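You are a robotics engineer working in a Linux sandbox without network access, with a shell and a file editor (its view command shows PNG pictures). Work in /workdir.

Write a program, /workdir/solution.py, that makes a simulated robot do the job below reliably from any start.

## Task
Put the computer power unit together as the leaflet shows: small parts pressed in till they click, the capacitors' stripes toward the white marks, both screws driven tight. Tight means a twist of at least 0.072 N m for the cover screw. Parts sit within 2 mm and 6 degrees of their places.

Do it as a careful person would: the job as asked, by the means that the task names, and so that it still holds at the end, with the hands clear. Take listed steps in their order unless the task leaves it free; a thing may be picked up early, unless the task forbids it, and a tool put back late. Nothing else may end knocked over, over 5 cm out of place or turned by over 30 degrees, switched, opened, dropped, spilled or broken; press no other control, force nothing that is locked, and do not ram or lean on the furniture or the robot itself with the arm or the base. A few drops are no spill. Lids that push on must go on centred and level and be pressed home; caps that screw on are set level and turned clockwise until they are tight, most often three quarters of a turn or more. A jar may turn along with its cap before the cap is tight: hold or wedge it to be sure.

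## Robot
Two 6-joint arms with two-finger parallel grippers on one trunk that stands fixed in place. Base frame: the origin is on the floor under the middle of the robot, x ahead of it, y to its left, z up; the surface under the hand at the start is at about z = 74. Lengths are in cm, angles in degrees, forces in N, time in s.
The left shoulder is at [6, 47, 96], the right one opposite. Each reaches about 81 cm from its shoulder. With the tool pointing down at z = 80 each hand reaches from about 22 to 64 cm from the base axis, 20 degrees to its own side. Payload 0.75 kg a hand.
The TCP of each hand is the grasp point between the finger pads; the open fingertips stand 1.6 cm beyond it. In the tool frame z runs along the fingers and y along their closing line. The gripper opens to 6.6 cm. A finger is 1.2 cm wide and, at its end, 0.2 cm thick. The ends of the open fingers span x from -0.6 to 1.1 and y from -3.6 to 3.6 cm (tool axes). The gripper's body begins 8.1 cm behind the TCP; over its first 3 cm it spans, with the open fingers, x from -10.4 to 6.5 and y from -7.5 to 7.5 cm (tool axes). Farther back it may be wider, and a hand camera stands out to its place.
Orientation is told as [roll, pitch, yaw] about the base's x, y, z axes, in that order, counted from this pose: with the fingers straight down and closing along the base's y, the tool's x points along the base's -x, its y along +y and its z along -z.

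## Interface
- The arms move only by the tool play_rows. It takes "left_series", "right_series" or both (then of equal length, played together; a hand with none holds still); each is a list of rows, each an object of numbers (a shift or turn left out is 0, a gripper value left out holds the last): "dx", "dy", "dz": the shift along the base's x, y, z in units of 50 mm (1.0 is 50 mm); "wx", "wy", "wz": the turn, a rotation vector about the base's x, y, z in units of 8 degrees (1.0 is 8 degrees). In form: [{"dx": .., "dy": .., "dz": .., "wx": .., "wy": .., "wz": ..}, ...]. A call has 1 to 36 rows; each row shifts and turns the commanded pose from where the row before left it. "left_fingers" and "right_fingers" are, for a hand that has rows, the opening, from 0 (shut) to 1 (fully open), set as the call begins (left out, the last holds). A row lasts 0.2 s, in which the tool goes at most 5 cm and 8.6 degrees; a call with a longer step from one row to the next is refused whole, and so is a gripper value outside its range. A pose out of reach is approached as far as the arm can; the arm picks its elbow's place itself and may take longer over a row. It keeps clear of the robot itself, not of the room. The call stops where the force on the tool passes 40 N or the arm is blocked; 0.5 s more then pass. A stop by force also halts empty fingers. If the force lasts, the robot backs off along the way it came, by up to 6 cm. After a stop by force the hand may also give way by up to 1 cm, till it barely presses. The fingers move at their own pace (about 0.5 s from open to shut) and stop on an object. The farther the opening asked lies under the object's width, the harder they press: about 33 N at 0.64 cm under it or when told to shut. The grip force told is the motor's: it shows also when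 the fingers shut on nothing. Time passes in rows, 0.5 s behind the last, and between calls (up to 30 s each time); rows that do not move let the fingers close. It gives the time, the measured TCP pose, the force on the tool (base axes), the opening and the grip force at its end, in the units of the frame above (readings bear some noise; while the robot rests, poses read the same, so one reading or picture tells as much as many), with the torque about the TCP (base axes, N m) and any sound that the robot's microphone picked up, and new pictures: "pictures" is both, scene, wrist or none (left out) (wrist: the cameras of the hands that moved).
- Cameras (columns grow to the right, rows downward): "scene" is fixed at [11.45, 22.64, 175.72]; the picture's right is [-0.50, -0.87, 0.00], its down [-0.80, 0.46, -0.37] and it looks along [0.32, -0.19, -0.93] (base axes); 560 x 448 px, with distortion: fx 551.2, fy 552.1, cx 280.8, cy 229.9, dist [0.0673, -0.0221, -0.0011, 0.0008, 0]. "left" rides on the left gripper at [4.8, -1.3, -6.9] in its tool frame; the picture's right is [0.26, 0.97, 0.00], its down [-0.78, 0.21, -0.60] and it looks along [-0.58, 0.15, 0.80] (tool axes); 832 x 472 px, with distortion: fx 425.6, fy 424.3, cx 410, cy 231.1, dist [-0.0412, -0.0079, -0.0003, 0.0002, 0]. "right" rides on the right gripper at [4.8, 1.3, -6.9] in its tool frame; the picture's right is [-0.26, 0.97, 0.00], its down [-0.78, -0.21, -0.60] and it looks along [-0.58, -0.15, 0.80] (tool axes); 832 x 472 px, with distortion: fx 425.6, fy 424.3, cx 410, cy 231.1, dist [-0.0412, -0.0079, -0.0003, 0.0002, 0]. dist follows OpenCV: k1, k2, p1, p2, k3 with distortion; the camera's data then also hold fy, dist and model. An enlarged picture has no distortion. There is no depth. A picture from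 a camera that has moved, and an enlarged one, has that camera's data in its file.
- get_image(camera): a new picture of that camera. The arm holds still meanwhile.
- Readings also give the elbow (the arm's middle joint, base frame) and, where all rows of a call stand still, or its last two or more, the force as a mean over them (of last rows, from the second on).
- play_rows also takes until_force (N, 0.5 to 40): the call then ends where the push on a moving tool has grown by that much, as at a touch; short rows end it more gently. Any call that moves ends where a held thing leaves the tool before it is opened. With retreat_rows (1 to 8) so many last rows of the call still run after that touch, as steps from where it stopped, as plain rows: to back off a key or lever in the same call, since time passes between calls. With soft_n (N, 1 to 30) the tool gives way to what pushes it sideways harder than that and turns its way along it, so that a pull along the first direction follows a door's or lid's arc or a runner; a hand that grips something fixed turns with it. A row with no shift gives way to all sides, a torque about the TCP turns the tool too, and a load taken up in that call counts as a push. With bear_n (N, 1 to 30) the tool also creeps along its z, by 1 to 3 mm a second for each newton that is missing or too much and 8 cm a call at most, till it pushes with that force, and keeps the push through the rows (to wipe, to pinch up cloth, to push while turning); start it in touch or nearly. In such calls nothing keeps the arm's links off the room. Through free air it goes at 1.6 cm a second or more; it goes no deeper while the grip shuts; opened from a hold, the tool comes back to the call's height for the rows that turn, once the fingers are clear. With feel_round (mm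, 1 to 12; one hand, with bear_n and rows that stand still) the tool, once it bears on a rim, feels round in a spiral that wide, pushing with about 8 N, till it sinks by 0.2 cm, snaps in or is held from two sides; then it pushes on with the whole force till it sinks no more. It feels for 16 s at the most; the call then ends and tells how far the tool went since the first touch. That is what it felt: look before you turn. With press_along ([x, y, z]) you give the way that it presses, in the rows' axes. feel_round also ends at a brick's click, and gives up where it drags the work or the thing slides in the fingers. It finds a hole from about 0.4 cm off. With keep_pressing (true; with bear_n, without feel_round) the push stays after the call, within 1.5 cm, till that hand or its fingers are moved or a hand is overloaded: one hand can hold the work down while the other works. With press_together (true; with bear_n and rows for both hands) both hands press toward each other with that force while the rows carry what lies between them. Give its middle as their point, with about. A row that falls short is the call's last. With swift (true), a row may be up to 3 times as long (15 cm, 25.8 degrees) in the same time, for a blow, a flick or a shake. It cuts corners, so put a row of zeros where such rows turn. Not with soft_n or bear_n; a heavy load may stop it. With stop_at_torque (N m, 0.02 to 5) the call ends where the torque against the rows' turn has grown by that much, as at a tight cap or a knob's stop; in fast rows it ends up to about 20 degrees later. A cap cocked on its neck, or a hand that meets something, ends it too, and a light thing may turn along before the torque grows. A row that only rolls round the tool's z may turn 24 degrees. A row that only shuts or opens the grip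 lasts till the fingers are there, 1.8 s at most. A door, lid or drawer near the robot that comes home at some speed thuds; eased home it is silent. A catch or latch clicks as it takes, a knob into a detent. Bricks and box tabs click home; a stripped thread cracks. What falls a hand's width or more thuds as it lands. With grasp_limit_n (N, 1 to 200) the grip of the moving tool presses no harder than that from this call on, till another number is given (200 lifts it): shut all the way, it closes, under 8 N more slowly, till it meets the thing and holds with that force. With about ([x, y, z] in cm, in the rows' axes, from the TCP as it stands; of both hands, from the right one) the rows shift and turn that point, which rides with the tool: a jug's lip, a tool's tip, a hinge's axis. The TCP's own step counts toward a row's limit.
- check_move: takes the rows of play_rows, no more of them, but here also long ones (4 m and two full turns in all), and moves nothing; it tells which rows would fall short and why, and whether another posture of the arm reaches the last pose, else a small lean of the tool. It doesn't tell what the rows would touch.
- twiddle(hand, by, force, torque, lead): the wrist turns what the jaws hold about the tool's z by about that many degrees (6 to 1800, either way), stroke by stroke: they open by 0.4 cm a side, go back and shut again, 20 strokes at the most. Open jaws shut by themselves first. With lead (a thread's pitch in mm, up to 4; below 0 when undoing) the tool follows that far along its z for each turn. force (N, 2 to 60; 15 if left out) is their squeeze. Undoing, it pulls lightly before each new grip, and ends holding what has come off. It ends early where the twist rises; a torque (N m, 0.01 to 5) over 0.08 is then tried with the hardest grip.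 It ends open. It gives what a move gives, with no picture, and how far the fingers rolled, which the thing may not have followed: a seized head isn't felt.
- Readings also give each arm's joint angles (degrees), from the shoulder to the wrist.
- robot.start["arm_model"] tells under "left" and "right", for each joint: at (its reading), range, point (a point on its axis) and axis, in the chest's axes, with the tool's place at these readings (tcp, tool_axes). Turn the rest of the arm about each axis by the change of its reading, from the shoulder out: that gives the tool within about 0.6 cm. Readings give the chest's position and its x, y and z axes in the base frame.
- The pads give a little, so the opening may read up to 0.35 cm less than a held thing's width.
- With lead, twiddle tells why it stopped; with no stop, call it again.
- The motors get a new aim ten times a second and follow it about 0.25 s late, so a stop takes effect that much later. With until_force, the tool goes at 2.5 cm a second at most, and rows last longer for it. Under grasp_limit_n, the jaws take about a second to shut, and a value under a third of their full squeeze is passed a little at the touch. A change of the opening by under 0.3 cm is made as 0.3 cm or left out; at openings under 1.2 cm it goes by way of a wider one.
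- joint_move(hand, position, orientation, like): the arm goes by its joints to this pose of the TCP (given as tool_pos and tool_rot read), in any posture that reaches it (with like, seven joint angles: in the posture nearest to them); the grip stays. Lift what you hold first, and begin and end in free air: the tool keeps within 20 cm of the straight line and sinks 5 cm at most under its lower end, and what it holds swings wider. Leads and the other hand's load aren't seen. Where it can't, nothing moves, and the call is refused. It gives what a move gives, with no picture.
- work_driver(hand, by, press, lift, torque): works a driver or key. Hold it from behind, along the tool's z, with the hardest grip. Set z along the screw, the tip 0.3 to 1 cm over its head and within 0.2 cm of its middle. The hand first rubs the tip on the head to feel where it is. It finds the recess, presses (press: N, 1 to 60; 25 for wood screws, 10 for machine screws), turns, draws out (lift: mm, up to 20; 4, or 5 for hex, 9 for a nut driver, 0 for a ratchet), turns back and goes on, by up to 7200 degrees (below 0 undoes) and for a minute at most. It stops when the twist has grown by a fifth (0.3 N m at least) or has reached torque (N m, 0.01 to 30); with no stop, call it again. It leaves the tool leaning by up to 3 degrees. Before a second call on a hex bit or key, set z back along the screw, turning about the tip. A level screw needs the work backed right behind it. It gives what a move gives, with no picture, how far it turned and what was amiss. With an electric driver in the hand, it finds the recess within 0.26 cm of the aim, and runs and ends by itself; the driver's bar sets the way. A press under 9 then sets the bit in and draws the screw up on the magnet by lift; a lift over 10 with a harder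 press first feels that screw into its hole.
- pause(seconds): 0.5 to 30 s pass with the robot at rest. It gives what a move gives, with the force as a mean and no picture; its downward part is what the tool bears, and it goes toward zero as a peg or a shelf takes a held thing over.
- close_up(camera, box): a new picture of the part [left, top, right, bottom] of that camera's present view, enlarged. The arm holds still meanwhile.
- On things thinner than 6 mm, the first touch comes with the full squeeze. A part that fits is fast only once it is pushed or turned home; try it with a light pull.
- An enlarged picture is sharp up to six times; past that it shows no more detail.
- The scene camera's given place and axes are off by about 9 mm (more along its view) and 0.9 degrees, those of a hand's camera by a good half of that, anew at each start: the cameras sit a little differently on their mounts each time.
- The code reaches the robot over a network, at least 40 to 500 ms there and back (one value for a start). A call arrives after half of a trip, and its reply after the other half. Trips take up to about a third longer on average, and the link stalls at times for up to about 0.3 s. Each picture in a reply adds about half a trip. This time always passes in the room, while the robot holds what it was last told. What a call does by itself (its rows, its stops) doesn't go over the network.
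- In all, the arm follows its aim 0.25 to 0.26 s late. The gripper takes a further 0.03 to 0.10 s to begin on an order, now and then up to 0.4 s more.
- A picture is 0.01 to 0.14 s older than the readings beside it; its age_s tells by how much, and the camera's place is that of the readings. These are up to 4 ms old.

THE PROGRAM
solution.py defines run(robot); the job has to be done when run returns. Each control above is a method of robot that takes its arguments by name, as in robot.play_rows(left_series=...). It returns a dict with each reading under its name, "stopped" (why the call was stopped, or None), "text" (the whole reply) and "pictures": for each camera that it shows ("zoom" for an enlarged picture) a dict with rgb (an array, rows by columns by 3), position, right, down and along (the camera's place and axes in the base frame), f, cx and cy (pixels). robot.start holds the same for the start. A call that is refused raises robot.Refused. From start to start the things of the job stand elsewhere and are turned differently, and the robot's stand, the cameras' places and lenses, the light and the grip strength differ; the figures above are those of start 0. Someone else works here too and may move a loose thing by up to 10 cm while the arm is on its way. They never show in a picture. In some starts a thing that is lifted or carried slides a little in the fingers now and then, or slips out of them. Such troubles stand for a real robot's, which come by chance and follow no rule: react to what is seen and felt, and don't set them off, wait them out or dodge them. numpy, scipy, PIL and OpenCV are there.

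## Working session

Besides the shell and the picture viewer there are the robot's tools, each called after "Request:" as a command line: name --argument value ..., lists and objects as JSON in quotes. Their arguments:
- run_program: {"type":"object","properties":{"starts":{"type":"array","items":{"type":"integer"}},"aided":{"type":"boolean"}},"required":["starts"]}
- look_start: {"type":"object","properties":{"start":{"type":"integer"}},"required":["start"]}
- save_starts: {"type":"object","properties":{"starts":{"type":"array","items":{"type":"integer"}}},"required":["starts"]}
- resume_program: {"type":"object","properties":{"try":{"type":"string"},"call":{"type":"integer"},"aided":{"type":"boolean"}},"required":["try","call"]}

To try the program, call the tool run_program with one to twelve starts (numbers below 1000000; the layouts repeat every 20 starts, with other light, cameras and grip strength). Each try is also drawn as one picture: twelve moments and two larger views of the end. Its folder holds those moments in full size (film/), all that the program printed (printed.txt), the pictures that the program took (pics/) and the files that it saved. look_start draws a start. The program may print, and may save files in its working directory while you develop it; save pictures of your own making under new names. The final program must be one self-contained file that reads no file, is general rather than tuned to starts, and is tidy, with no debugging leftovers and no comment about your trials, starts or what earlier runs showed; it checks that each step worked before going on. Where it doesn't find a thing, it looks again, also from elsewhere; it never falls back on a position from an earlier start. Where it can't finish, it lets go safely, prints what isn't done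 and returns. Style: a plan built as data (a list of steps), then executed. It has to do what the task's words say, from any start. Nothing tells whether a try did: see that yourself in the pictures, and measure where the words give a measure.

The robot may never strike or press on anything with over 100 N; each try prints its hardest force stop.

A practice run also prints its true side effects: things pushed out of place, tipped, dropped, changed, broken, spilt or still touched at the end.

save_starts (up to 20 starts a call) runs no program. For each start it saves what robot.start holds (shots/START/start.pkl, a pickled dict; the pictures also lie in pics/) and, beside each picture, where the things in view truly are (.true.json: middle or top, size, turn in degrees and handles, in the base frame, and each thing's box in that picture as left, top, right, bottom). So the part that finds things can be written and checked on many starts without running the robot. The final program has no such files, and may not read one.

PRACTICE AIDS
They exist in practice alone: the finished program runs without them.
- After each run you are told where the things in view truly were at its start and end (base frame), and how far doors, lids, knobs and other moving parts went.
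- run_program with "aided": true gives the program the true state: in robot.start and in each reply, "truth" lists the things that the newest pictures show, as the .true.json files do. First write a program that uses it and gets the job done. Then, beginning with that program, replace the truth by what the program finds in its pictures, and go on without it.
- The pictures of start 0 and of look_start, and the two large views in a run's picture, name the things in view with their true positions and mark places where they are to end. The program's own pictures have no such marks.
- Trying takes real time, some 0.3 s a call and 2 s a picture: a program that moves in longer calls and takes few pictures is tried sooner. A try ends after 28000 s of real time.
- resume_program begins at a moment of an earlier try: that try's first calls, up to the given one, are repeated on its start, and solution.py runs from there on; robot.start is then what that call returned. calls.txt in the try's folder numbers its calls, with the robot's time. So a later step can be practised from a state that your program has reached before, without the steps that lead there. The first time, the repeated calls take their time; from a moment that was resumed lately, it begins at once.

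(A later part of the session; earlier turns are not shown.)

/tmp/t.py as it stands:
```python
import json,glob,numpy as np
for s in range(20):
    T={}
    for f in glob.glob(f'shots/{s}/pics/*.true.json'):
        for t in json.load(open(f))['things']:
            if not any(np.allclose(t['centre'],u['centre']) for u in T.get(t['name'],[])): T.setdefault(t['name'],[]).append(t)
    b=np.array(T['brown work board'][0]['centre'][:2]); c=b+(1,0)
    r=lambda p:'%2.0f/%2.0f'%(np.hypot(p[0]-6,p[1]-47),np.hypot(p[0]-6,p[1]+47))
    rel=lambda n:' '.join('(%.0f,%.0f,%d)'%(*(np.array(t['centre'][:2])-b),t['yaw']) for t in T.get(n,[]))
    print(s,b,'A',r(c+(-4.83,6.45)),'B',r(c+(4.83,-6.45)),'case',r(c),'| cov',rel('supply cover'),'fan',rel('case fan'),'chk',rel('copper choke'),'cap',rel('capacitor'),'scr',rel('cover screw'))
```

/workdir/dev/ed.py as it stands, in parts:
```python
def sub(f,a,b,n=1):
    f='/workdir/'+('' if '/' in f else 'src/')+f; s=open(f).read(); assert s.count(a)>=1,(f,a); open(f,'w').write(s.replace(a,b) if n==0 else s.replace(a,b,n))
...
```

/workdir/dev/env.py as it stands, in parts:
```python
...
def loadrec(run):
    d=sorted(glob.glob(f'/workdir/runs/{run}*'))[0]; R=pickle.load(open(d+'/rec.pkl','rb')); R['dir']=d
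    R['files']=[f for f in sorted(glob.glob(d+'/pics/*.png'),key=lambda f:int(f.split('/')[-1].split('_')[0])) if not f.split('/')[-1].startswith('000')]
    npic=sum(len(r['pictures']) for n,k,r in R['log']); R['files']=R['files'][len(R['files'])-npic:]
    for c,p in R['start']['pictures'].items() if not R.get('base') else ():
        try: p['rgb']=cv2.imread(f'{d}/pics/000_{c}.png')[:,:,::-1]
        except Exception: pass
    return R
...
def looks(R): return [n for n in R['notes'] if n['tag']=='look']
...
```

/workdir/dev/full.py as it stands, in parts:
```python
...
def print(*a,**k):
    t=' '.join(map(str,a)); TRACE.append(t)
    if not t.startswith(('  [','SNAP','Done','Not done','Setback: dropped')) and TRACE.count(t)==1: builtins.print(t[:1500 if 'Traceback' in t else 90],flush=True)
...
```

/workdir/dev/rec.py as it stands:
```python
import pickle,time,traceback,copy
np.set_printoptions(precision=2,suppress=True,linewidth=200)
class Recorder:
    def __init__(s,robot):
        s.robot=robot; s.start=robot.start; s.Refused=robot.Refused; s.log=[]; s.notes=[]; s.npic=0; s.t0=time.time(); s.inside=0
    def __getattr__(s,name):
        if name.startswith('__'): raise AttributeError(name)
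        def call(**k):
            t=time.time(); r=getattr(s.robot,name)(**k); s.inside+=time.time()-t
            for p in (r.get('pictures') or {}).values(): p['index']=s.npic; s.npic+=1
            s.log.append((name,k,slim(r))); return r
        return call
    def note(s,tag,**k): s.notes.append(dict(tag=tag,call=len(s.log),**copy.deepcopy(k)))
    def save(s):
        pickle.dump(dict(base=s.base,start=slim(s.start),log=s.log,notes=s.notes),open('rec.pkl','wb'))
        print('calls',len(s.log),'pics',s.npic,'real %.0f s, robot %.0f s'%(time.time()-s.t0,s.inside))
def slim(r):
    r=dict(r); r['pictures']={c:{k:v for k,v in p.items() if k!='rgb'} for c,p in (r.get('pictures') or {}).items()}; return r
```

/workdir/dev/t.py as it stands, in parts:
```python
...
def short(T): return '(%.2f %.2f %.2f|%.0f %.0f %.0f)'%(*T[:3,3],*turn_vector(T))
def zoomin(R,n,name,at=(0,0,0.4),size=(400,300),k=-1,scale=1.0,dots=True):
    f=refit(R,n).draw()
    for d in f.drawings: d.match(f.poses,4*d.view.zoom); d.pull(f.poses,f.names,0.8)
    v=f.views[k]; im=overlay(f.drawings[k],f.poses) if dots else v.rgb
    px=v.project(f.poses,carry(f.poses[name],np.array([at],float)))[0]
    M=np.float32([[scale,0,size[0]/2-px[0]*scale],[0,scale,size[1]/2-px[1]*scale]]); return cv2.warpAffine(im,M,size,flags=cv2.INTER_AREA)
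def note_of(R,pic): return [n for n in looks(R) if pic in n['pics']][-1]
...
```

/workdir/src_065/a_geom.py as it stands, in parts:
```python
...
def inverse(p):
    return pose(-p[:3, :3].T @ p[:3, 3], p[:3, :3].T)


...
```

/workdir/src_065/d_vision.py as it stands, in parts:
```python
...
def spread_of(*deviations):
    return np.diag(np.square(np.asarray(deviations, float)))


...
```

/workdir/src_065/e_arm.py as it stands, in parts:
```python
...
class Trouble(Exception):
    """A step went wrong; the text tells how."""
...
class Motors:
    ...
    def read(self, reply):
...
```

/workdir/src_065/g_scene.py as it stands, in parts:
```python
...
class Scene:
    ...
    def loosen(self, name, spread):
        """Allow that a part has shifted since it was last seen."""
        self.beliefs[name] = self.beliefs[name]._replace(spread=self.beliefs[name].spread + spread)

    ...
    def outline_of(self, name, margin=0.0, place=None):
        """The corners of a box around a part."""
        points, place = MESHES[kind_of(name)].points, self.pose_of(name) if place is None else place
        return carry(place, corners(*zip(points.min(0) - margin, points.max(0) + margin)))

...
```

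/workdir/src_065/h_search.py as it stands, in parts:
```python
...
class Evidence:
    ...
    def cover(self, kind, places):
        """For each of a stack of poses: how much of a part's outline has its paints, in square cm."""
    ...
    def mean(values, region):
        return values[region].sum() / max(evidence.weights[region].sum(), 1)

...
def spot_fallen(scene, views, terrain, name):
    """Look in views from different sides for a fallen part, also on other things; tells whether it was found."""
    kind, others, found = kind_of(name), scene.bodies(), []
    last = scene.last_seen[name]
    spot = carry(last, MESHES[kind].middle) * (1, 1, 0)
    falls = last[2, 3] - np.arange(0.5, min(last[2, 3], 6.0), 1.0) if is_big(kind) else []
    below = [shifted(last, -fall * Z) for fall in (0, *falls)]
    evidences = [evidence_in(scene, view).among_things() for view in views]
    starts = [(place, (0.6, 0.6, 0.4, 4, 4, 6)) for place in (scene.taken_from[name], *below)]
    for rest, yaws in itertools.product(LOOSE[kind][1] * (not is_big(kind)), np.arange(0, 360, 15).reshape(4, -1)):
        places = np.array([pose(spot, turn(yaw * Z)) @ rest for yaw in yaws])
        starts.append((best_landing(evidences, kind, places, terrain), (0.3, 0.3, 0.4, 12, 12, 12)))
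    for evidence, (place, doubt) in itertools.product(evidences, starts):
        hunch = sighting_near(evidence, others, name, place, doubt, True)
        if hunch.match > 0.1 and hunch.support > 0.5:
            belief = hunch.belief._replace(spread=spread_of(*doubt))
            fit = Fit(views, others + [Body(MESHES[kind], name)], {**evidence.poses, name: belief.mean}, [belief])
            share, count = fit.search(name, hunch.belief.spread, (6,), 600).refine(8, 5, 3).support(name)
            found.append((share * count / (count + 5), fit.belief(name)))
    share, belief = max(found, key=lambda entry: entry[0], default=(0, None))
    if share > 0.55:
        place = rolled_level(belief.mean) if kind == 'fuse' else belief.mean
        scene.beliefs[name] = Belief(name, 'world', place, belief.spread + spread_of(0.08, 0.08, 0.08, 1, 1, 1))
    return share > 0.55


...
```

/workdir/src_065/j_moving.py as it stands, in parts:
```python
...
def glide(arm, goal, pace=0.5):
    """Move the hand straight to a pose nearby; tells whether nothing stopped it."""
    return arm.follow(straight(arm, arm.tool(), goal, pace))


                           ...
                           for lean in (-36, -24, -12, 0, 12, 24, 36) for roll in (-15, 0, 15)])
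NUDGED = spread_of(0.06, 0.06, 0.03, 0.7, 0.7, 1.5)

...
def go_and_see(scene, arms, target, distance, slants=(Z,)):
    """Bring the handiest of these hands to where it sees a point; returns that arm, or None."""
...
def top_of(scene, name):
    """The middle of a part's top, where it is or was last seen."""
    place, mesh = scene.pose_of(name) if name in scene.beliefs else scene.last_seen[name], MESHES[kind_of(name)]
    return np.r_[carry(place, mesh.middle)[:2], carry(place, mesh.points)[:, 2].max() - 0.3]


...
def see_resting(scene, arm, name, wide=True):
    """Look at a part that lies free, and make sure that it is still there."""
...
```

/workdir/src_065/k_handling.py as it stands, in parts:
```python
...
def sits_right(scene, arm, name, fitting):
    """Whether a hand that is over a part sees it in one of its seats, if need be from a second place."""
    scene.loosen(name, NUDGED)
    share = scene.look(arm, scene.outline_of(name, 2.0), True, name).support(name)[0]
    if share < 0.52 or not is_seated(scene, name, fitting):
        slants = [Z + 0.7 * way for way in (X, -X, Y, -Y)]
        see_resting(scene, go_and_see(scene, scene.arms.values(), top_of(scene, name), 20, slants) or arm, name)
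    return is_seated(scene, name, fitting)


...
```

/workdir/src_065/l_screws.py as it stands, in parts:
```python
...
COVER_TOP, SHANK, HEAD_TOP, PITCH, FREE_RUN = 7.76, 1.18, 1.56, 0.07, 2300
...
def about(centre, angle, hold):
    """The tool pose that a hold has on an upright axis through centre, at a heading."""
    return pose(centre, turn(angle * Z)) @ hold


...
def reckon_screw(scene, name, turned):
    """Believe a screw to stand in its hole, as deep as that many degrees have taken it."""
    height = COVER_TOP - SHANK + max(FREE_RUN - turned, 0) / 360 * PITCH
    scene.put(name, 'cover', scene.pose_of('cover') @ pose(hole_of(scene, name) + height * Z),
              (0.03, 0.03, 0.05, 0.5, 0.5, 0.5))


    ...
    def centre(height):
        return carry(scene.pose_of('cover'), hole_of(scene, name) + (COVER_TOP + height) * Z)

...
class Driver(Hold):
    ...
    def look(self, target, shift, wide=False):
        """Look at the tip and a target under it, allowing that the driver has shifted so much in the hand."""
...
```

```bash
cd /workdir; cat src/l_screws.py; grep -n 'Setback' -B14 -A2 runs/065_start133/trace.txt | cut -c1-180 | tail -22
```

```text
# ---------------------------------------------------------------- screws
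# The fingertips run a screw down, which takes many turns; the driver then tightens it. Both work
# in clockwise strokes about the screw's axis, with the hand leaning where the screw is far away.

HEADINGS = np.arange(0, 360, 5)
SPINS = np.array([pose(rotation=turn(angle * Z)) for angle in HEADINGS])
COVER_TOP, SHANK, HEAD_TOP, PITCH, FREE_RUN = 7.76, 1.18, 1.56, 0.07, 2300
TUBE_MOUTH, HANDLE_HEIGHT, HANDLE_WIDTH, DRIVER_LEAN = 7.54, 16.3, 3.3, 55
DRIVING_FORCE, TIGHT_TWIST = 10, 0.25
Stroke = namedtuple('Stroke', 'cost first span')


def about(centre, angle, hold):
    """The tool pose that a hold has on an upright axis through centre, at a heading."""
    return pose(centre, turn(angle * Z)) @ hold


def heading_costs(arm, terrain, centre, hold, opening, lift=1.0):
    """How awkward a hold is at each of the headings. A joint that whirls is hard to steer."""
    tools = pose(centre) @ SPINS @ hold
    joints, cost = arm.joints_for(tools), stance_costs(arm, terrain, tools, opening, lift)
    with np.errstate(invalid='ignore'):
        jump = np.abs(joints - np.roll(joints, 1, 0)).max(1)
        return np.where(jump < 20, cost + (jump / 12)**2, np.inf)


def best_stroke(costs, spans, haste):
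    """The stroke that best weighs an easy way and an easy start against a long span."""
    strokes = []
    for span in spans:
        total = np.mean([np.roll(costs, k) for k in range(span // 5 + 1)], 0) + 1.5 * costs + haste / span
        strokes.append(Stroke(total.min(), HEADINGS[np.argmin(total)], span))
    return min(strokes)


def swing(arm, centre, hold, start, end, point=None, force=0.0):
    """Turn a hold about an upright axis from one heading to another, bearing down with a point of the hand if told."""
    angles = np.linspace(start, end, int(abs(end - start) / 6) + 2)[1:]
    path = arm.joints_for(np.array([about(centre, angle, hold) for angle in angles]))
    pushes = np.array([bearing(arm, point, -force * Z, joints) for joints in path]) if force else None
    return arm.follow(path, force > 0, pushes)


def hole_of(scene, name):
    """The cover's hole that a screw stands in, in the cover's axes."""
    return np.sign(scene.beliefs[name].mean[0, 3] * SCREW_HOLE[0]) * np.array([*SCREW_HOLE, 0])


def reckon_screw(scene, name, turned):
    """Believe a screw to stand in its hole, as deep as that many degrees have taken it."""
    height = COVER_TOP - SHANK + max(FREE_RUN - turned, 0) / 360 * PITCH
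    scene.put(name, 'cover', scene.pose_of('cover') @ pose(hole_of(scene, name) + height * Z),
              (0.03, 0.03, 0.05, 0.5, 0.5, 0.5))


def finger_hold(lean):
    """The tool pose for pinching a head on the z axis with the fingertips on z = 0, and the point that pinches."""
    rotation, pinch = tool_rotation(0, lean), FINGERTIP + lean / 70 * X
    rise = (0.5 - abs(lean) / 70) * abs(math.sin(math.radians(lean)))
    return pose(rise * Z - rotation @ pinch, rotation), pinch


def run_down(scene, name):
    """Turn a screw in with the fingertips till it is finger-tight; they slip on it from then on."""
    def centre(height):
        return carry(scene.pose_of('cover'), hole_of(scene, name) + (COVER_TOP + height) * Z)

    def offer(arm, terrain, lean):
        stroke = best_stroke(heading_costs(arm, terrain, centre(0.5), finger_hold(lean)[0], 2.2),
                             range(50, 171, 20), 300)
        return stroke.cost + (lean / 30)**2, stroke, arm, lean

    terrains = [(arm, scene.terrain(arm, [name])) for arm in scene.arms.values()]
    offers = [offer(arm, terrain, lean) for arm, terrain in terrains for lean in (0, 15, -15, 25, -25, 35, -35)]
    cost, (_, first, span), arm, lean = min(offers, key=lambda entry: entry[0])
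    if np.isinf(cost):
        raise Trouble(f'no hand can turn the {name}')
    (hold, pinch), turned, misses = finger_hold(lean), 0.0, 0
    travel(scene, arm, about(centre(2.5), first, hold), 2.2)
    while turned < 1.15 * FREE_RUN:
        reckon_screw(scene, name, turned)
        scene.look(arm, scene.outline_of(name, 1.0), not turned)
        trim(arm, about(centre(0.3), first, hold), pinch, 0.08, 0.25)
        lower(arm, about(centre(-0.2), first, hold), pinch, 2)
        arm.set_opening(0.0, 4)
        gained = 0.0
        if 0.6 < arm.opening < 1.0:
            swing(arm, centre(-0.05), hold, first, first - span, pinch, 2.0)
            gained = span + tip_error(arm, about(centre(0), first - span, hold), pinch)[5]
        arm.set_opening(2.2, 3)
        swing(arm, centre(0.6), hold, first - gained, first)
        turned, misses = turned + max(gained - 5, 0), 0 if gained > 20 else misses + 1
        if misses > 5:
            glide(arm, about(centre(3.0), first, hold))
            scene.forget(name)
            raise Trouble(f'the fingers get no grip on the {name}')
    reckon_screw(scene, name, turned)
    scene.loosen(name, spread_of(0, 0, 0.25, 0, 0, 0))
    scene.look(arm, scene.outline_of(name, 1.0), False)
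    proud = scene.beliefs[name].mean[2, 3] - (COVER_TOP - SHANK)
    glide(arm, about(centre(3.0), first, hold))
    reckon_screw(scene, name, turned)
    if proud > 0.24:
        raise Trouble(f'the {name} has not gone down')
    return True


def screw_in(scene, name, fitting):
    """Bring a screw a move closer to its hole; once it stands there, run it down. Tells whether it is down."""
    return install(scene, name, fitting) and run_down(scene, name)


class Driver(Hold):
    """The screwdriver, held aslant in the right hand. The left hand's camera watches its tip."""

    def __init__(self, scene, angle):
        """Take the driver from its tube, at a heading that is a given one to within quarter turns, or at any."""
        arm, handle = scene.arms['right'], HANDLE_HEIGHT * Z
        scene.loosen('driver', spread_of(0.2, 0.2, 0.05, 1.5, 1.5, 0))
        if go_and_see(scene, [arm], carry(scene.pose_of('driver'), handle), 24, [Z - Y, Z - X]):
            scene.look(arm, scene.outline_of('driver', 2.0), True, 'driver')
        hold, place = pose(handle, tool_rotation(0, DRIVER_LEAN)) @ pose(-0.2 * X), scene.pose_of('driver')
        costs = heading_costs(arm, scene.terrain(arm), place[:3, 3], hold, 5.0, TUBE_MOUTH + 4)
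        if angle is not None:
            costs += (wrapped(4 * (HEADINGS - angle)) / 8)**2
        self.helper, self.taken_at = scene.arms['left'], HEADINGS[np.argmin(costs)]
        tool = about((0, 0, 0), self.taken_at - heading(place[:3, 0]), hold)
        super().__init__(scene, arm, 'driver', Grasp(tool, handle, tool[:3, 1], HANDLE_WIDTH, HANDLE_WIDTH, 0))
        if not self.pick():
            touch_down(arm, shifted(arm.tool(), -3.0 * Z), self.pinch)
            self.let_go('world')
            scene.put('driver', 'world', self.rest, HELD_READY['driver'][1])
            raise Trouble('the driver has slid in the fingers')

    def grips(self):
        return HANDLE_WIDTH - 1.2 < self.arm.opening < HANDLE_WIDTH + 0.25

    def tip(self):
        return self.in_hand()[:3, 3]

    def hold(self):
        """The tool pose that stands the driver upright on the origin."""
        up = self.in_hand()[:3, 2]
        across = unit(Y - up * up[1])
        rotation = np.array([np.cross(across, up), across, up])
        return pose(-rotation @ self.tip(), rotation)

    def look(self, target, shift, wide=False):
        """Look at the tip and a target under it, allowing that the driver has shifted so much in the hand."""
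        scene, arm = self.scene, self.arm
        arm.crept(arm.read, scene.robot.pause(seconds=0.5))
        if not self.grips():
            raise Trouble('the driver has slipped')
        scene.loosen('driver', self.doubt(self.in_hand(), shift) + spread_of(0.03, 0.03, 0.03, 0.1, 0.1, 0.1))
        around = np.vstack([target + corners(*[(-1.5, 1.5)] * 3), scene.pose_of('driver')[:3, 3] + 3 * Z])
        share, count = scene.look(self.helper, around, wide, 'driver', 1.0 if wide else 0.55).support('driver')
        if share < 0.45 and count > 10:
            raise Trouble('the driver has turned in the fingers')

    def watch(self, target):
        """Bring the helper's camera to see the tip over a target from two sides in turn."""
        scene, helper = self.scene, self.helper
        choices = lookouts(scene, helper, target, (0.7, 1.2))
        pairs = [(choices[j][0] + choices[k][0] + 40 * max(choices[j][2] @ choices[k][2] - 0.8, 0), k, j)
                 for j, k in itertools.combinations_with_replacement(range(len(choices)), 2)]
        lengthwise = np.r_[0.4 * self.in_hand()[:3, 2], 0, 0, 0]
        scene.loosen('driver', spread_of(0.2, 0.2, 0.2, 0.5, 0.5, 0.1) + np.outer(lengthwise, lengthwise))
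        for shift, k in zip((0.7, 0.0), min(pairs, default=())[1:]):
            carry_to(scene, helper, choices[k][1], FULL_OPENING)
            helper.unsettle(0.2)
            self.look(target, shift, True)

    def seat(self, head, angle):
        """Lower the tip into the recess of the head that head() locates, and press on it."""
        def goal(height):
            return about(head() + height * Z, angle, self.hold())

        for _ in range(6):
            for height in (0.35, 0.15):
                trim(self.arm, goal(height), self.tip(), 0.07, 0.2)
                self.look(head(), 0.03)
            lower(self.arm, goal(-0.45), self.tip())
            self.look(head(), 0.1)
            miss = self.scene.pose_of('driver')[:3, 3] - head()
            if norm(miss[:2]) < 0.15 and -0.45 < miss[2] < 0.05:
                self.arm.follow([self.arm.joints] * 3, True,
                                np.array([bearing(self.arm, self.tip(), -DRIVING_FORCE * Z)] * 3))
                self.look(head(), 0.3)
                return
            glide(self.arm, goal(0.8))
            self.look(head(), 0.15)
        raise Trouble('the driver does not find the recess')

    def twists(self, centre, first, span, force):
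        """Turn clockwise in small steps, as far as the arm reaches; yields each heading and the twist read there."""
        hold = self.hold()
        for angle in range(first - 5, first - span - 1, -5):
            if not self.arm.joints_for(about(centre, angle, hold))[2] > UPPER_ARM_BEND + 8:
                return
            swing(self.arm, centre, hold, angle + 5, angle, self.tip(), force)
            yield angle, self.arm.reply['right_moment'][2]

    def stroke(self, head):
        """Drive a screw by one stroke; returns whether it came tight, and how far the hand turned.

        The joints' friction shows in the twist, so the stroke is first made in free air.
        """
        scene, arm = self.scene, self.arm
        costs = heading_costs(arm, scene.terrain(arm), head() + 0.5 * Z, self.hold(), HANDLE_WIDTH)
        cost, first, span = best_stroke(costs, range(30, 131, 10), 400)
        if np.isinf(cost):
            raise Trouble('the driver does not reach the screw')
        travel(scene, arm, about(head() + 1.5 * Z, first, self.hold()))
        idle = dict(self.twists(head() + 1.5 * Z, first, span, 0.0))
        swing(arm, head() + 1.5 * Z, self.hold(), min(idle, default=first), first)
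        self.watch(head())
        self.seat(head, first)
        park(scene, self.helper)
        tight, angle, before = False, first, 0.0
        for angle, twist in self.twists(head() - 0.3 * Z, first, first - min(idle, default=first), DRIVING_FORCE):
            twist -= max(idle[angle], np.median(list(idle.values())))
            tight, before = min(twist, before + 0.1) > TIGHT_TWIST, twist
            if tight:
                break
        swing(arm, head() - 0.3 * Z, self.hold(), angle, angle + 10, self.tip(), 3.0)
        self.draw_out(angle + 10)
        return tight, first - angle

    def draw_out(self, angle):
        """Lift the bit out of the recess, turning it to and fro under a growing pull if it sticks."""
        arm, start = self.arm, self.scene.pose_of('driver')[:3, 3]
        for count in range(8):
            arm.ease()
            goal = about(start + (0.9 + 0.4 * count) * Z, angle - 4 * (count % 2), self.hold())
            arm.follow(straight(arm, arm.tool(), goal, 0.3), True)
            if self.scene.pose_of('driver')[2, 3] > start[2] + 0.6:
                glide(arm, shifted(arm.tool(), 1.2 * Z))
                return
        raise Trouble('the bit does not come out of the screw')

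    def put_aside(self):
        """Stand the driver in its tube, turned as it was. If it has slipped out, it is looked for there."""
        scene, arm, stand = self.scene, self.arm, np.array([*DRIVER_STAND, 0])
        if self.has_lost():
            scene.put('driver', 'world', self.rest, HELD_READY['driver'][1])
            return

        def goal(height):
            return about(stand + height * Z, self.taken_at, self.hold())

        travel(scene, arm, goal(TUBE_MOUTH + 1.5))
        self.watch(stand + TUBE_MOUTH * Z)
        for _ in range(4):
            trim(arm, goal(TUBE_MOUTH + 0.6), self.tip(), 0.1)
            lower(arm, goal(TUBE_MOUTH - 0.9), self.tip())
            self.look(stand + TUBE_MOUTH * Z, 0.1)
            miss = scene.pose_of('driver')[:3, 3] - stand
            if norm(miss[:2]) < 0.6 and miss[2] < TUBE_MOUTH - 0.4:
                break
            glide(arm, goal(TUBE_MOUTH + 1.0))
            self.look(stand + TUBE_MOUTH * Z, 0.3)
        else:
            raise Trouble('the driver does not find its tube')
        park(scene, self.helper)
        glide(arm, goal(0.7))
        lower(arm, goal(-0.1), self.tip())
        self.let_go('world')
        glide(arm, shifted(arm.tool(), 4.0 * Z))


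def tighten(scene, name):
    """Drive a screw till its twist rises.

    The bit takes the cross only every quarter turn. Where a stroke is shorter than that, the driver
    is taken anew, so that the next stroke goes on where the last one ended.
    """
    angle = None

    def attempt(scene):
        nonlocal angle
        driver = scene.hold or Driver(scene, angle)
        for _ in range(4):
            tight, span = driver.stroke(lambda: carry(scene.pose_of(name), HEAD_TOP * Z))
            if tight or span < 100:
                break
        angle = driver.taken_at + span - 10
        return tight

    persist(scene, attempt)
590-  [1262 t2488] turned 2778
591:Setback: the screw 2 has not gone down.
592-  [1264 t2493] travel right (5.54 -8.57 27.51|170 -30 35) q [  55   32   53  -22   88 -101] cpu 0.1
593-  [1265 t2493] look rw reg 0.73/644 pic 290
--
653-  [1386 t2813] look rz reg 0.61/448 pic 307
654-  [1387 t2815] trim left [ 0.01  0.06  0.21  0.38 -0.32 -0.31]
655-  [1388 t2817] lower left [-0.02 -0.11 -0.15 -0.01 -0.21  0.09] F [-0.9 -1.9  2.8]
656-  [1392 t2833] turned 2463
657-  [1393 t2833] look rz reg 0.60/439 pic 308
658-  [1393 t2833] trim left [-0.03  0.02 -0.21 -0.1   0.05 -0.05]
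659-  [1394 t2836] lower left [ 0.07  0.05 -0.13  0.1  -0.33 -0.52] F [-10.3 -12.8   2. ]
660-  [1398 t2852] turned 2627
661-  [1399 t2852] look rz reg 0.60/442 pic 309
662-  [1402 t2857] trim left [ 0.06  0.03  0.09  0.2  -0.02 -0.23]
663-  [1403 t2859] lower left [ 0.   -0.06 -0.08  0.    0.08  0.07] F [-10.9 -13.9   1.2]
664-  [1407 t2875] turned 2791
665-  [1408 t2875] look rz reg 0.64/481 pic 310
666-  [1409 t2879] turned 2791
667:Setback: the screw 2 has not gone down.
668-  [1411 t2883] travel right (5.55 -8.65 27.54|170 -30 35) q [  55   31   53  -22   87 -100] cpu 0.1
669-  [1412 t2883] look rw reg 0.72/665 pic 311
```

```bash
cd /workdir; grep -n 'Setback\|Done\|PLAN' runs/065_start133/trace.txt | cut -c1-150 | tail -16; sed -n '500,530p;583,612p;667,690p' runs/065_start133/trace.txt | cut -c1-170
```

```text
293:  [577 t1025] PLAN fan left lean 23>22 w2.5 final True to (-1.19 -6.02 2.47|-0 0 0) cpu 0
320:Done: slide in the fan.
322:Done: have the screws within reach still.
325:  [635 t1123] PLAN cover right lean 7>7 w4.2 final True to (0.99 -0.00 0.76|0 -0 -180) cpu 0
358:Done: put on the cover.
362:  [761 t1329] PLAN screw 1 right lean 7>7 w1.7 final False to (-5.17 -16.02 0.21|67 44 58) cpu 22
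378:  [787 t1387] PLAN screw 1 right lean 45>32 w0.9 final True to (-3.87 6.53 7.94|-0 0 105) cpu 22
477:Done: set the first screw in its hole and run it down.
481:  [1031 t1951] PLAN screw 2 right lean 38>38 w0.9 final False to (2.64 -30.06 0.25|81 4 2) cpu 23
497:  [1060 t2007] PLAN screw 2 right lean 38>38 w0.9 final True to (5.75 -6.58 8.01|1 -0 45) cpu 0
591:Setback: the screw 2 has not gone down.
667:Setback: the screw 2 has not gone down.
840:Done: set the second screw in its hole and run it down.
902:Done: drive the first screw tight.
921:Done: drive the second screw tight.
930:Done: put the driver back.
  [1067 t2023] trim left [-0.11  0.03 -0.08  0.04 -0.09  0.6 ]
  [1068 t2023] look rz reg 0.75/6 screw 2 0.88/31 (1.59 -30.04 0.33|77 2 -0) pic 257
  [1068 t2023] trim left [-0.03 -0.01 -0.    0.52 -0.23  0.46]
  [1071 t2028] trim left [-0.01  0.01 -0.06  0.39  0.06  0.11]
  [1074 t2033] look rz reg 0.00/0 screw 2 0.89/58 (1.54 -30.01 3.24|75 2 0) ray [ 0.08  0.93 -0.36] pic 258
  [1074 t2033] picked screw 2 opening 0.78 True slide [-0.    0.04  0.02  0.84  0.03 -0.  ]
  [1077 t2046] travel right (5.08 -5.77 13.08|148 -60 50) q [ 61  52  48 -35  89 -65] cpu 1.0
  [1079 t2046] look rwz reg 0.83/278 screw 2 0.89/23 (4.85 -6.57 10.69|-0 -1 45) ray [ 0.17  0.   -0.99] pic 260
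  [1082 t2053] look lw reg 0.83/774 pic 261
  [1082 t2053] HELPER 1 way [0.04 0.91 0.41] dist 38 y [-0.69 -0.73 -0.01] cpu 1
  [1084 t2053] look rz+ reg 0.83/1119 screw 2 0.91/26 (4.77 -6.66 10.51|-1 -1 45) ray [ 0.16 -0.   -0.99] pic 263
  [1089 t2063] trim left [-0.11 -0.06  0.09 -0.13  0.28 -0.13]
  [1091 t2063] look rz+ reg 0.83/1104 screw 2 0.91/22 (4.79 -6.52 8.87|0 -0 45) ray [ 0.14  0.02 -0.99] pic 265
  [1091 t2063] trim left [-0.   -0.    0.13  0.21  0.18 -0.14]
  [1098 t2073] touch left [-0.09 -0.11 -0.05  0.24 -0.06 -0.  ] F [ 5.6 10.2  0.2]
  [1100 t2073] look rz+ reg 0.83/1088 screw 2 0.81/12 (4.79 -6.50 7.72|-1 -0 45) ray [ 0.14  0.02 -0.99] pic 267
  [1106 t2080] look rwz+ reg 0.83/1474 screw 2 0.74/51 (4.80 -6.53 7.69|1 -1 45) pic 270
  [1106 t2080] sits_right True (-4.82 6.47 6.96|-0 0 -135)
  [1109 t2092] travel right (5.79 -6.27 12.59|116 -138 1) q [ 48  46  52   0  80 -26] cpu 0.2
  [1109 t2092] turned 0
  [1111 t2092] look rwz reg 0.71/1090 pic 272
  [1115 t2100] trim left [ 0.02  0.04  0.22  0.02 -0.    0.27]
  [1116 t2102] lower left [-0.11 -0.05 -0.28 -0.31 -0.04 -0.64] F [1.8 1.7 7.4]
  [1120 t2118] turned 165
  [1121 t2118] look rz reg 0.61/483 pic 273
  [1125 t2125] trim left [-0.02 -0.03  0.06 -0.23 -0.17  0.38]
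  [1126 t2126] lower left [ 0.01  0.06 -0.3  -0.08 -0.35 -1.23] F [ 1.1 -0.1  6.9]
  [1130 t2143] turned 330
  [1131 t2143] look rz reg 0.61/495 pic 274
  [1136 t2151] trim left [-0.04 -0.04 -0.    0.33  0.48  0.14]
  [1137 t2152] lower left [ 0.02  0.06 -0.31  0.56  0.18 -0.96] F [ -9.7 -12.    2.2]
  [1249 t2449] lower left [ 0.11 -0.02 -0.09  0.28 -0.17 -0.3 ] F [-8.6 -9.4  0.9]
  [1253 t2465] turned 2613
  [1254 t2465] look rz reg 0.65/503 pic 288
  [1255 t2467] trim left [-0.03  0.06  0.12  0.24 -0.13 -0.61]
  [1256 t2469] lower left [ 0.08  0.03 -0.07  0.26 -0.43  0.49] F [-2.5 -3.8  3.3]
  [1260 t2485] turned 2778
  [1261 t2485] look rz reg 0.67/520 pic 289
  [1262 t2488] turned 2778
Setback: the screw 2 has not gone down.
  [1264 t2493] travel right (5.54 -8.57 27.51|170 -30 35) q [  55   32   53  -22   88 -101] cpu 0.1
  [1265 t2493] look rw reg 0.73/644 pic 290
  [1266 t2493] look rz reg 0.86/738 screw 2 0.72/23 (4.79 -6.47 7.30|0 2 -179) pic 291
  [1267 t2498] travel right (5.92 -5.93 13.87|-132 121 -3) q [ 49  46  50  -1  82 -40] cpu 0.1
  [1267 t2498] turned 0
  [1269 t2498] look rwz reg 0.69/937 pic 293
  [1271 t2504] trim left [ 0.03  0.07  0.21 -0.06 -0.26  0.15]
  [1272 t2505] lower left [-0.03  0.08 -0.19 -0.17 -0.28 -0.55] F [-9.2 -8.4  2.9]
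  [1276 t2522] turned 164
  [1277 t2522] look rz reg 0.62/419 pic 294
  [1280 t2527] trim left [-0.03 -0.05  0.07  0.03 -0.06  0.14]
  [1281 t2529] lower left [-0.17 -0.1  -0.23  0.02  0.22 -0.66] F [-3.1 -4.3  2.4]
  [1285 t2546] turned 328
  [1286 t2546] look rz reg 0.64/442 pic 295
  [1288 t2549] trim left [ 0.02 -0.01 -0.    0.06  0.3   0.33]
  [1289 t2551] lower left [ 0.03  0.04 -0.24  0.24  0.17 -1.07] F [-6.8 -9.2  1.2]
  [1293 t2567] turned 492
  [1294 t2567] look rz reg 0.64/437 pic 296
  [1296 t2571] trim left [ 0.06  0.03 -0.21  0.08  0.23 -0.38]
  [1297 t2572] lower left [-0.02  0.   -0.23  0.28  0.33 -0.18] F [-10.7 -13.2   1.2]
  [1301 t2589] turned 656
Setback: the screw 2 has not gone down.
  [1411 t2883] travel right (5.55 -8.65 27.54|170 -30 35) q [  55   31   53  -22   87 -100] cpu 0.1
  [1412 t2883] look rw reg 0.72/665 pic 311
  [1413 t2883] look rz reg 0.85/739 screw 2 0.71/23 (4.76 -6.49 7.30|-0 2 -179) pic 312
  [1414 t2889] travel right (5.65 -6.71 13.16|-96 138 11) q [ 46  35  73   6  59 -21] cpu 0.1
  [1414 t2889] turned 0
  [1416 t2889] look rwz reg 0.76/1075 pic 314
  [1417 t2892] trim left [ 0.04 -0.05 -0.15 -0.1  -0.13 -0.07]
  [1418 t2894] lower left [-0.02  0.06 -0.06  0.26 -0.07  0.08] F [2.1 2.  5.2]
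  [1422 t2903] turned 65
  [1423 t2903] look rz reg 0.79/541 pic 315
  [1425 t2907] trim left [ 0.02 -0.03 -0.15 -0.19 -0.07  0.14]
  [1426 t2909] lower left [-0.03  0.07 -0.08  0.34 -0.12 -0.51] F [-4.5 -5.1  2.7]
  [1430 t2918] turned 129
  [1431 t2918] look rz reg 0.80/566 pic 316
  [1437 t2928] trim left [-0.04 -0.05 -0.03 -0.09 -0.29  0.41]
  [1438 t2929] lower left [-0.05 -0.03 -0.11  0.21 -0.14 -0.92] F [-9.1 -8.9  1.8]
  [1442 t2939] turned 194
  [1443 t2939] look rz reg 0.79/626 pic 317
  [1445 t2943] trim left [ 0.04 -0.    0.03  0.23 -0.37  0.15]
  [1446 t2944] lower left [-0.14 -0.06 -0.14  0.17 -0.04 -0.48] F [-3.3 -3.4  2.9]
  [1450 t2954] turned 259
  [1451 t2954] look rz reg 0.82/586 pic 318
  [1453 t2958] trim left [ 0.04  0.05  0.05  0.15 -0.45  0.79]
```

```bash
cd /workdir; export OMP_NUM_THREADS=1 OPENBLAS_NUM_THREADS=1; sed -n '834,845p' runs/065_start133/trace.txt | cut -c1-160; sed -n '845,921p' runs/065_start133/trace.txt | grep -i 'stroke\|tight' | cut -c1-200; cat > /tmp/g.py <<'E'
exec(open('/workdir/dev/t.py').read())
R=loadrec('065_start133'); ims=[]
L=[n for n in looks(R) if 1100<n['call']<1800]
pics=[273,280,289,310,316,L[-1]['pics'][-1]]
pics[-1]=[n for n in L if n['call']<1760][-1]['pics'][-1]
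for p in pics:
    n=note_of(R,p); print(p,n['call'],short(inverse(n['poses']['cover'])@n['poses']['screw 2']),n['support']['screw 2'])
    ims.append(zoomin(R,n,'screw 2',(0,0,1.3),(400,330),-1,1.3))
cv2.imwrite('/workdir/v/a.png',np.vstack([np.hstack(ims[:3]),np.hstack(ims[3:])])[:,:,::-1])
E
rm -f v/a.png; python3 /tmp/g.py
```

```text
  [1764 t3532] trim left [-0.06 -0.06 -0.04 -0.15  0.01  0.16]
  [1765 t3534] lower left [-0.04 -0.08 -0.19  0.07 -0.01 -0.72] F [-8.5 -9.5  3.7]
  [1769 t3544] turned 2653
  [1770 t3544] look rz reg 0.85/601 pic 355
  [1771 t3547] turned 2653
SNAP s12 call 1771
Done: set the second screw in its hole and run it down.
  [1773 t3552] travel right (-7.96 -40.38 29.22|-115 135 29) q [  5 -16 112  15  94 -71] cpu 0.1
  [1775 t3552] look rwz reg 0.84/995 driver 0.84/283 (-9.66 -31.22 0.04|1 2 1) pic 357
  [1777 t3564] travel right (-8.49 -31.26 20.13|33 123 -16) q [ 70  -7 136 -55  72 133] cpu 0.2
  [1779 t3564] look rwz reg 0.00/0 driver 0.78/373 (-9.74 -31.16 0.03|0 2 2) pic 359
  [1780 t3567] trim left [-0.03  0.04 -0.25 -0.07 -0.03  0.16]
  [1785 t3575] stroke Stroke(cost=np.float64(9.248499073771915), first=np.int64(125), span=50)
  [1836 t3660] STROKE (False, np.int64(50))
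  [1873 t3742] stroke Stroke(cost=np.float64(9.247200655295414), first=np.int64(125), span=50)
  [1915 t3817] STROKE (np.True_, np.int64(15))
Done: drive the first screw tight.
  [1915 t3817] stroke Stroke(cost=np.float64(7.069565815130758), first=np.int64(130), span=70)
  [1966 t3893] STROKE (True, np.int64(25))
Done: drive the second screw tight.
273 1121 (-4.83 6.44 7.04|0 0 0) (np.float64(0.3988094903507818), np.float64(35.70000000000001))
280 1183 (-4.82 6.45 6.79|0 0 -0) (np.float64(0.48139226058645257), np.float64(39.2))
289 1261 (-4.82 6.44 6.92|0 0 0) (np.float64(0.7680238264301523), np.float64(37.80000000000002))
310 1408 (-4.83 6.45 6.97|0 -0 0) (np.float64(0.6236723718892422), np.float64(44.10000000000002))
316 1431 (-4.84 6.46 7.04|0 -0 0) (np.float64(0.23439526110367137), np.float64(28.699999999999996))
353 1754 (-4.83 6.48 6.57|-0 0 0) (np.float64(0.8310087073274507), np.float64(33.6))
```

View /workdir/v/a.png

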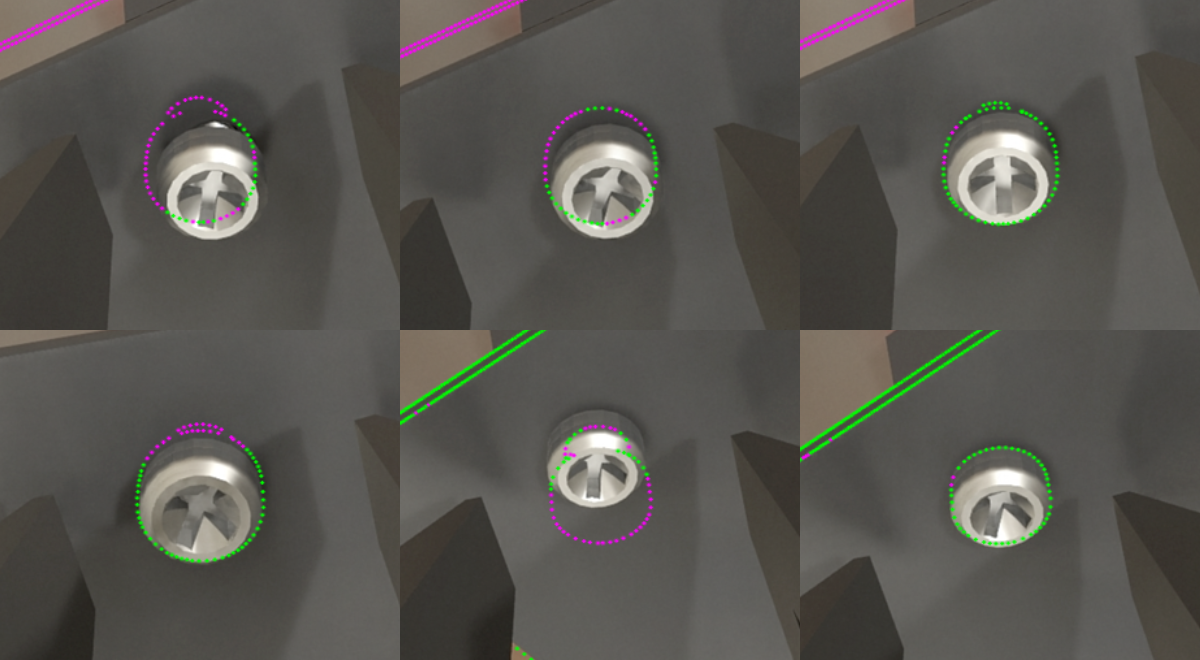

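```bash
cd /workdir; grep -c 'has not gone down' runs/0[4-6]*/trace.txt | grep -v ':0'; cat > /tmp/ed2.py <<'E'
exec(open('/workdir/dev/ed.py').read())
sub('h_search.py',"""        if hunch.match > 0.1 and hunch.support > 0.5:
""","""        if hunch.support > 0.5 and hunch.match > 0.1 or hunch.support > 0.62 and hunch.edges > 150:
""")
sub('l_screws.py',"""    reckon_screw(scene, name, turned)
    scene.loosen(name, spread_of(0, 0, 0.25, 0, 0, 0))
    scene.look(arm, scene.outline_of(name, 1.0), False)
    proud = scene.beliefs[name].mean[2, 3] - (COVER_TOP - SHANK)
    glide(arm, about(centre(3.0), first, hold))
    reckon_screw(scene, name, turned)
    if proud > 0.24:
        raise Trouble(f'the {name} has not gone down')
""","""    proud = stands_proud(scene, arm, name, False)
    glide(arm, about(centre(3.0), first, hold))
    if proud and stands_proud(scene, go_and_see(scene, scene.arms.values(), centre(0), 20, ASLANT) or arm, name, True):
        raise Trouble(f'the {name} has not gone down')
""")
sub('l_screws.py',"""def finger_hold(lean):""","""def stands_proud(scene, arm, name, wide):
    \"\"\"Whether a hand sees a screw that should be down with its head still off the cover.\"\"\"
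    reckon_screw(scene, name, FREE_RUN)
    scene.loosen(name, spread_of(0, 0, 0.25, 0, 0, 0))
    scene.look(arm, scene.outline_of(name, 1.0), wide, name if wide else None)
    height = scene.beliefs[name].mean[2, 3] - (COVER_TOP - SHANK)
    reckon_screw(scene, name, FREE_RUN)
    return height > 0.24


def finger_hold(lean):""")
sub('k_handling.py',"""        slants = [Z + 0.7 * way for way in (X, -X, Y, -Y)]
        see_resting(scene, go_and_see(scene, scene.arms.values(), top_of(scene, name), 20, slants) or arm, name)
""","""        see_resting(scene, go_and_see(scene, scene.arms.values(), top_of(scene, name), 20, ASLANT) or arm, name)
""")
sub('j_moving.py',"""NUDGED = spread_of""","""ASLANT = [Z + 0.7 * way for way in (X, -X, Y, -Y)]
NUDGED = spread_of""")
E
python3 /tmp/ed2.py; cat dev/full.py | head -80; grep -n 'Setback' -B5 runs/065_start138/trace.txt | cut -c1-170 | tail -14
```

```text
runs/065_start133/trace.txt:2
def short(T): return '(%.2f %.2f %.2f|%.0f %.0f %.0f)'%(*T[:3,3],*turn_vector(T))
import builtins
TRACE=[]
def print(*a,**k):
    t=' '.join(map(str,a)); TRACE.append(t)
    if not t.startswith(('  [','SNAP','Done','Not done','Setback: dropped')) and TRACE.count(t)==1: builtins.print(t[:1500 if 'Traceback' in t else 90],flush=True)
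def trace(robot):
    G=globals()
    def say(*a): print('  [%d t%.0f]'%(len(robot.log)+robot.base,next((r['time'] for n,k,r in reversed(robot.log) if 'time' in r),0)),*a,flush=True)
    def wrap(owner,name,tell):
        old=owner[name] if isinstance(owner,dict) else getattr(owner,name)
        def new(*a,**k):
            t=time.process_time(); r=old(*a,**k); m=tell(r,time.process_time()-t,*a,**k)
            if m: say(m)
            return r
        owner.__setitem__(name,new) if isinstance(owner,dict) else setattr(owner,name,new)
    def look(fit,t,S,arm,around=None,wide=True,focus=None,enough=0,rivals=()):
        s='look %s%s reg %.2f/%d'%(arm.side[0],'w'*wide+'z'*(around is not None)+'+'*len(S.helpers),*fit.support('world',*fit.riders('case')))
        if focus: s+=' %s %.2f/%d %s'%(focus,*fit.support(focus),short(inverse(S.pose_of('case'))@S.pose_of(focus)))
        if focus and S.hold and S.hold.name==focus: s+=' ray %s'%unit(S.pose_of(focus)[:3,3]-(arm.tool()@arm.mount)[:3,3])
        return s+' pic %s'%fit.views[-1].index
    wrap(Scene,'look',look)
    wrap(Scene,'forget',lambda r,t,S,n:'FORGET '+n)
    wrap(G,'spot_part',lambda r,t,S,a,v,n:r and 'spotted %s %s'%(n,short(S.pose_of(n))))
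    wrap(G,'spot_fallen',lambda r,t,S,v,T,n:'fallen %s %s %s up %s cpu %.0f'%(n,r,r and short(S.pose_of(n)),r and S.pose_of(n)[:3,2],t))
    wrap(G,'plan_move',lambda m,t,S,n,*a:m and 'PLAN %s %s lean %.0f>%.0f w%.1f final %s to %s cpu %.0f'%(n,m.arm.side,*[math.degrees(math.acos(min(1,-(p@m.grasp.tool)[2,2]))) for p in (S.pose_of(n),m.target)],m.grasp.width,m.final,short(m.target),t))
    wrap(G,'trim',lambda r,t,a,g,p,*x:'trim left %s'%tip_error(a,g,p))
    wrap(G,'lower',lambda r,t,a,g,p,*x:'lower left %s F %s'%(tip_error(a,g,p),a.force))
    wrap(G,'press',lambda r,t,a,p,m,s=None:'pressed %s clicked %d'%(s,a.clicked))
    wrap(G,'touch_down',lambda r,t,a,g,p:'touch left %s F %s'%(tip_error(a,g,p),a.force))
    wrap(Motors,'ease',lambda r,t,a:'ease at %s F %s'%(a.tool()[:3,3],a.force))
    wrap(Hold,'pick',lambda r,t,H:'picked %s opening %.2f %s slide %s'%(H.name,H.arm.opening,r,np.round(H.slide(),2)))
    wrap(G,'call_helper',lambda r,t,S,a,T,p:'HELPER %d way %s dist %.0f y %s cpu %.0f'%(len(S.helpers),unit((S.other(a).tool()@S.other(a).mount)[:3,3]-p),norm((S.other(a).tool()@S.other(a).mount)[:3,3]-p),T[:3,1],t))
    wrap(G,'make_room',lambda r,t,S,n:'MADE ROOM for '+n)
    wrap(G,'plan_fetch',lambda m,t,S,n:m and 'FETCH %s %s %s w%.1f span %.1f'%(n,m.arm.side,short(S.pose_of(n)@m.grasp.tool),m.grasp.width,m.grasp.span))
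    wrap(G,'travel',lambda r,t,S,a,g,o=None:'travel %s %s q %s cpu %.1f'%(a.side,short(a.tool()),np.round(a.joints).astype(int),t))
    wrap(Hold,'is_stuck',lambda r,t,H:'STUCK %s'%r)
    wrap(G,'examine',lambda r,t,S,n:'examined %s %s'%(n,short(S.pose_of(n))))
    wrap(G,'sits_right',lambda r,t,S,a,n,f:'sits_right %s %s'%(r,short(S.beliefs[n].mean)))
    wrap(G,'best_stroke',lambda r,t,*a:len(a[1])>8 and 'stroke %s'%(r,))
    wrap(G,'reckon_screw',lambda r,t,S,n,turned:'turned %.0f'%turned)
    wrap(Motors,'play',lambda r,t,a,*x,**k:(not r or 'heard' in a.reply['text']) and 'PLAY %s %s: %s'%(a.side,r,' | '.join(l for l in a.reply['text'].split('\n') if any(w in l for w in ('heard','stop','reach')))[:200]))
    tw=Driver.twists
    def twists(D,c,first,span,force):
        got=[]
        try:
            for x in tw(D,c,first,span,force): got.append(x[1]); yield x
        finally: say('twists from',first,'F',force,np.array(got))
    Driver.twists=twists
    wrap(Driver,'stroke',lambda r,t,*a:'STROKE %s'%(r,))
    wrap(Driver,'seat',lambda r,t,D,head,angle:'seated %s'%(D.scene.pose_of('driver')[:3,3]-head()))
def run(robot):
    robot=Recorder(robot); instrument(robot); trace(robot)
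    try:
        if 'STATE' in globals(): S=restore(robot,STATE); pass
        else: S=Scene(robot)
        def snapped(k,f):
            def g(S,*a):
                try: f(S,*a)
                except Exception as e:
                    if not isinstance(e,Trouble): print(traceback.format_exc()[-900:])
                    raise
                snapshot(S,'s%d'%k)
            return g
        if 'experiment' in globals(): experiment(S)
        else: carry_out(S,[(t,snapped(k,f),*a) for k,(t,f,*a) in enumerate(PLAN) if FIRST<=k<=LAST])
    except Exception: print(traceback.format_exc()[-1500:])
    robot.save(); open('trace.txt','w').write('\n'.join(TRACE)+'\n')
--
1024-  [2180 t4672] turned 105
1025-  [2181 t4672] look rz reg 0.85/475 pic 553
1026-  [2185 t4678] trim left [-0.02  0.01  0.2   0.34  0.05  0.03]
1027-  [2186 t4680] lower left [-0.02 -0.03 -0.21  0.24  0.25 -0.48] F [-2.5 -2.   1.4]
1028-  [2190 t4687] FORGET screw 2
1029:Setback: the fingers get no grip on the screw 2.
--
1103-  [2384 t5000] look rz+ reg 0.80/1207 screw 2 0.89/18 (4.75 -6.50 8.11|2 -1 119) ray [-0.06  0.18 -0.98] pic 604
1104-  [2390 t5007] look rwz+ reg 0.78/1727 screw 2 0.60/57 (4.54 -6.99 7.85|0 -2 120) pic 607
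1105-  [2393 t5022] travel right (0.04 -8.54 18.22|-1 167 22) q [42 33 68  3 61 42] cpu 0.2
1106-  [2395 t5022] look rwz reg 0.74/1011 screw 2 0.42/29 (4.52 -7.04 7.84|0 -2 120) pic 609
1107-  [2395 t5022] FORGET screw 2
1108:Setback: the screw 2 is not where it was.
```

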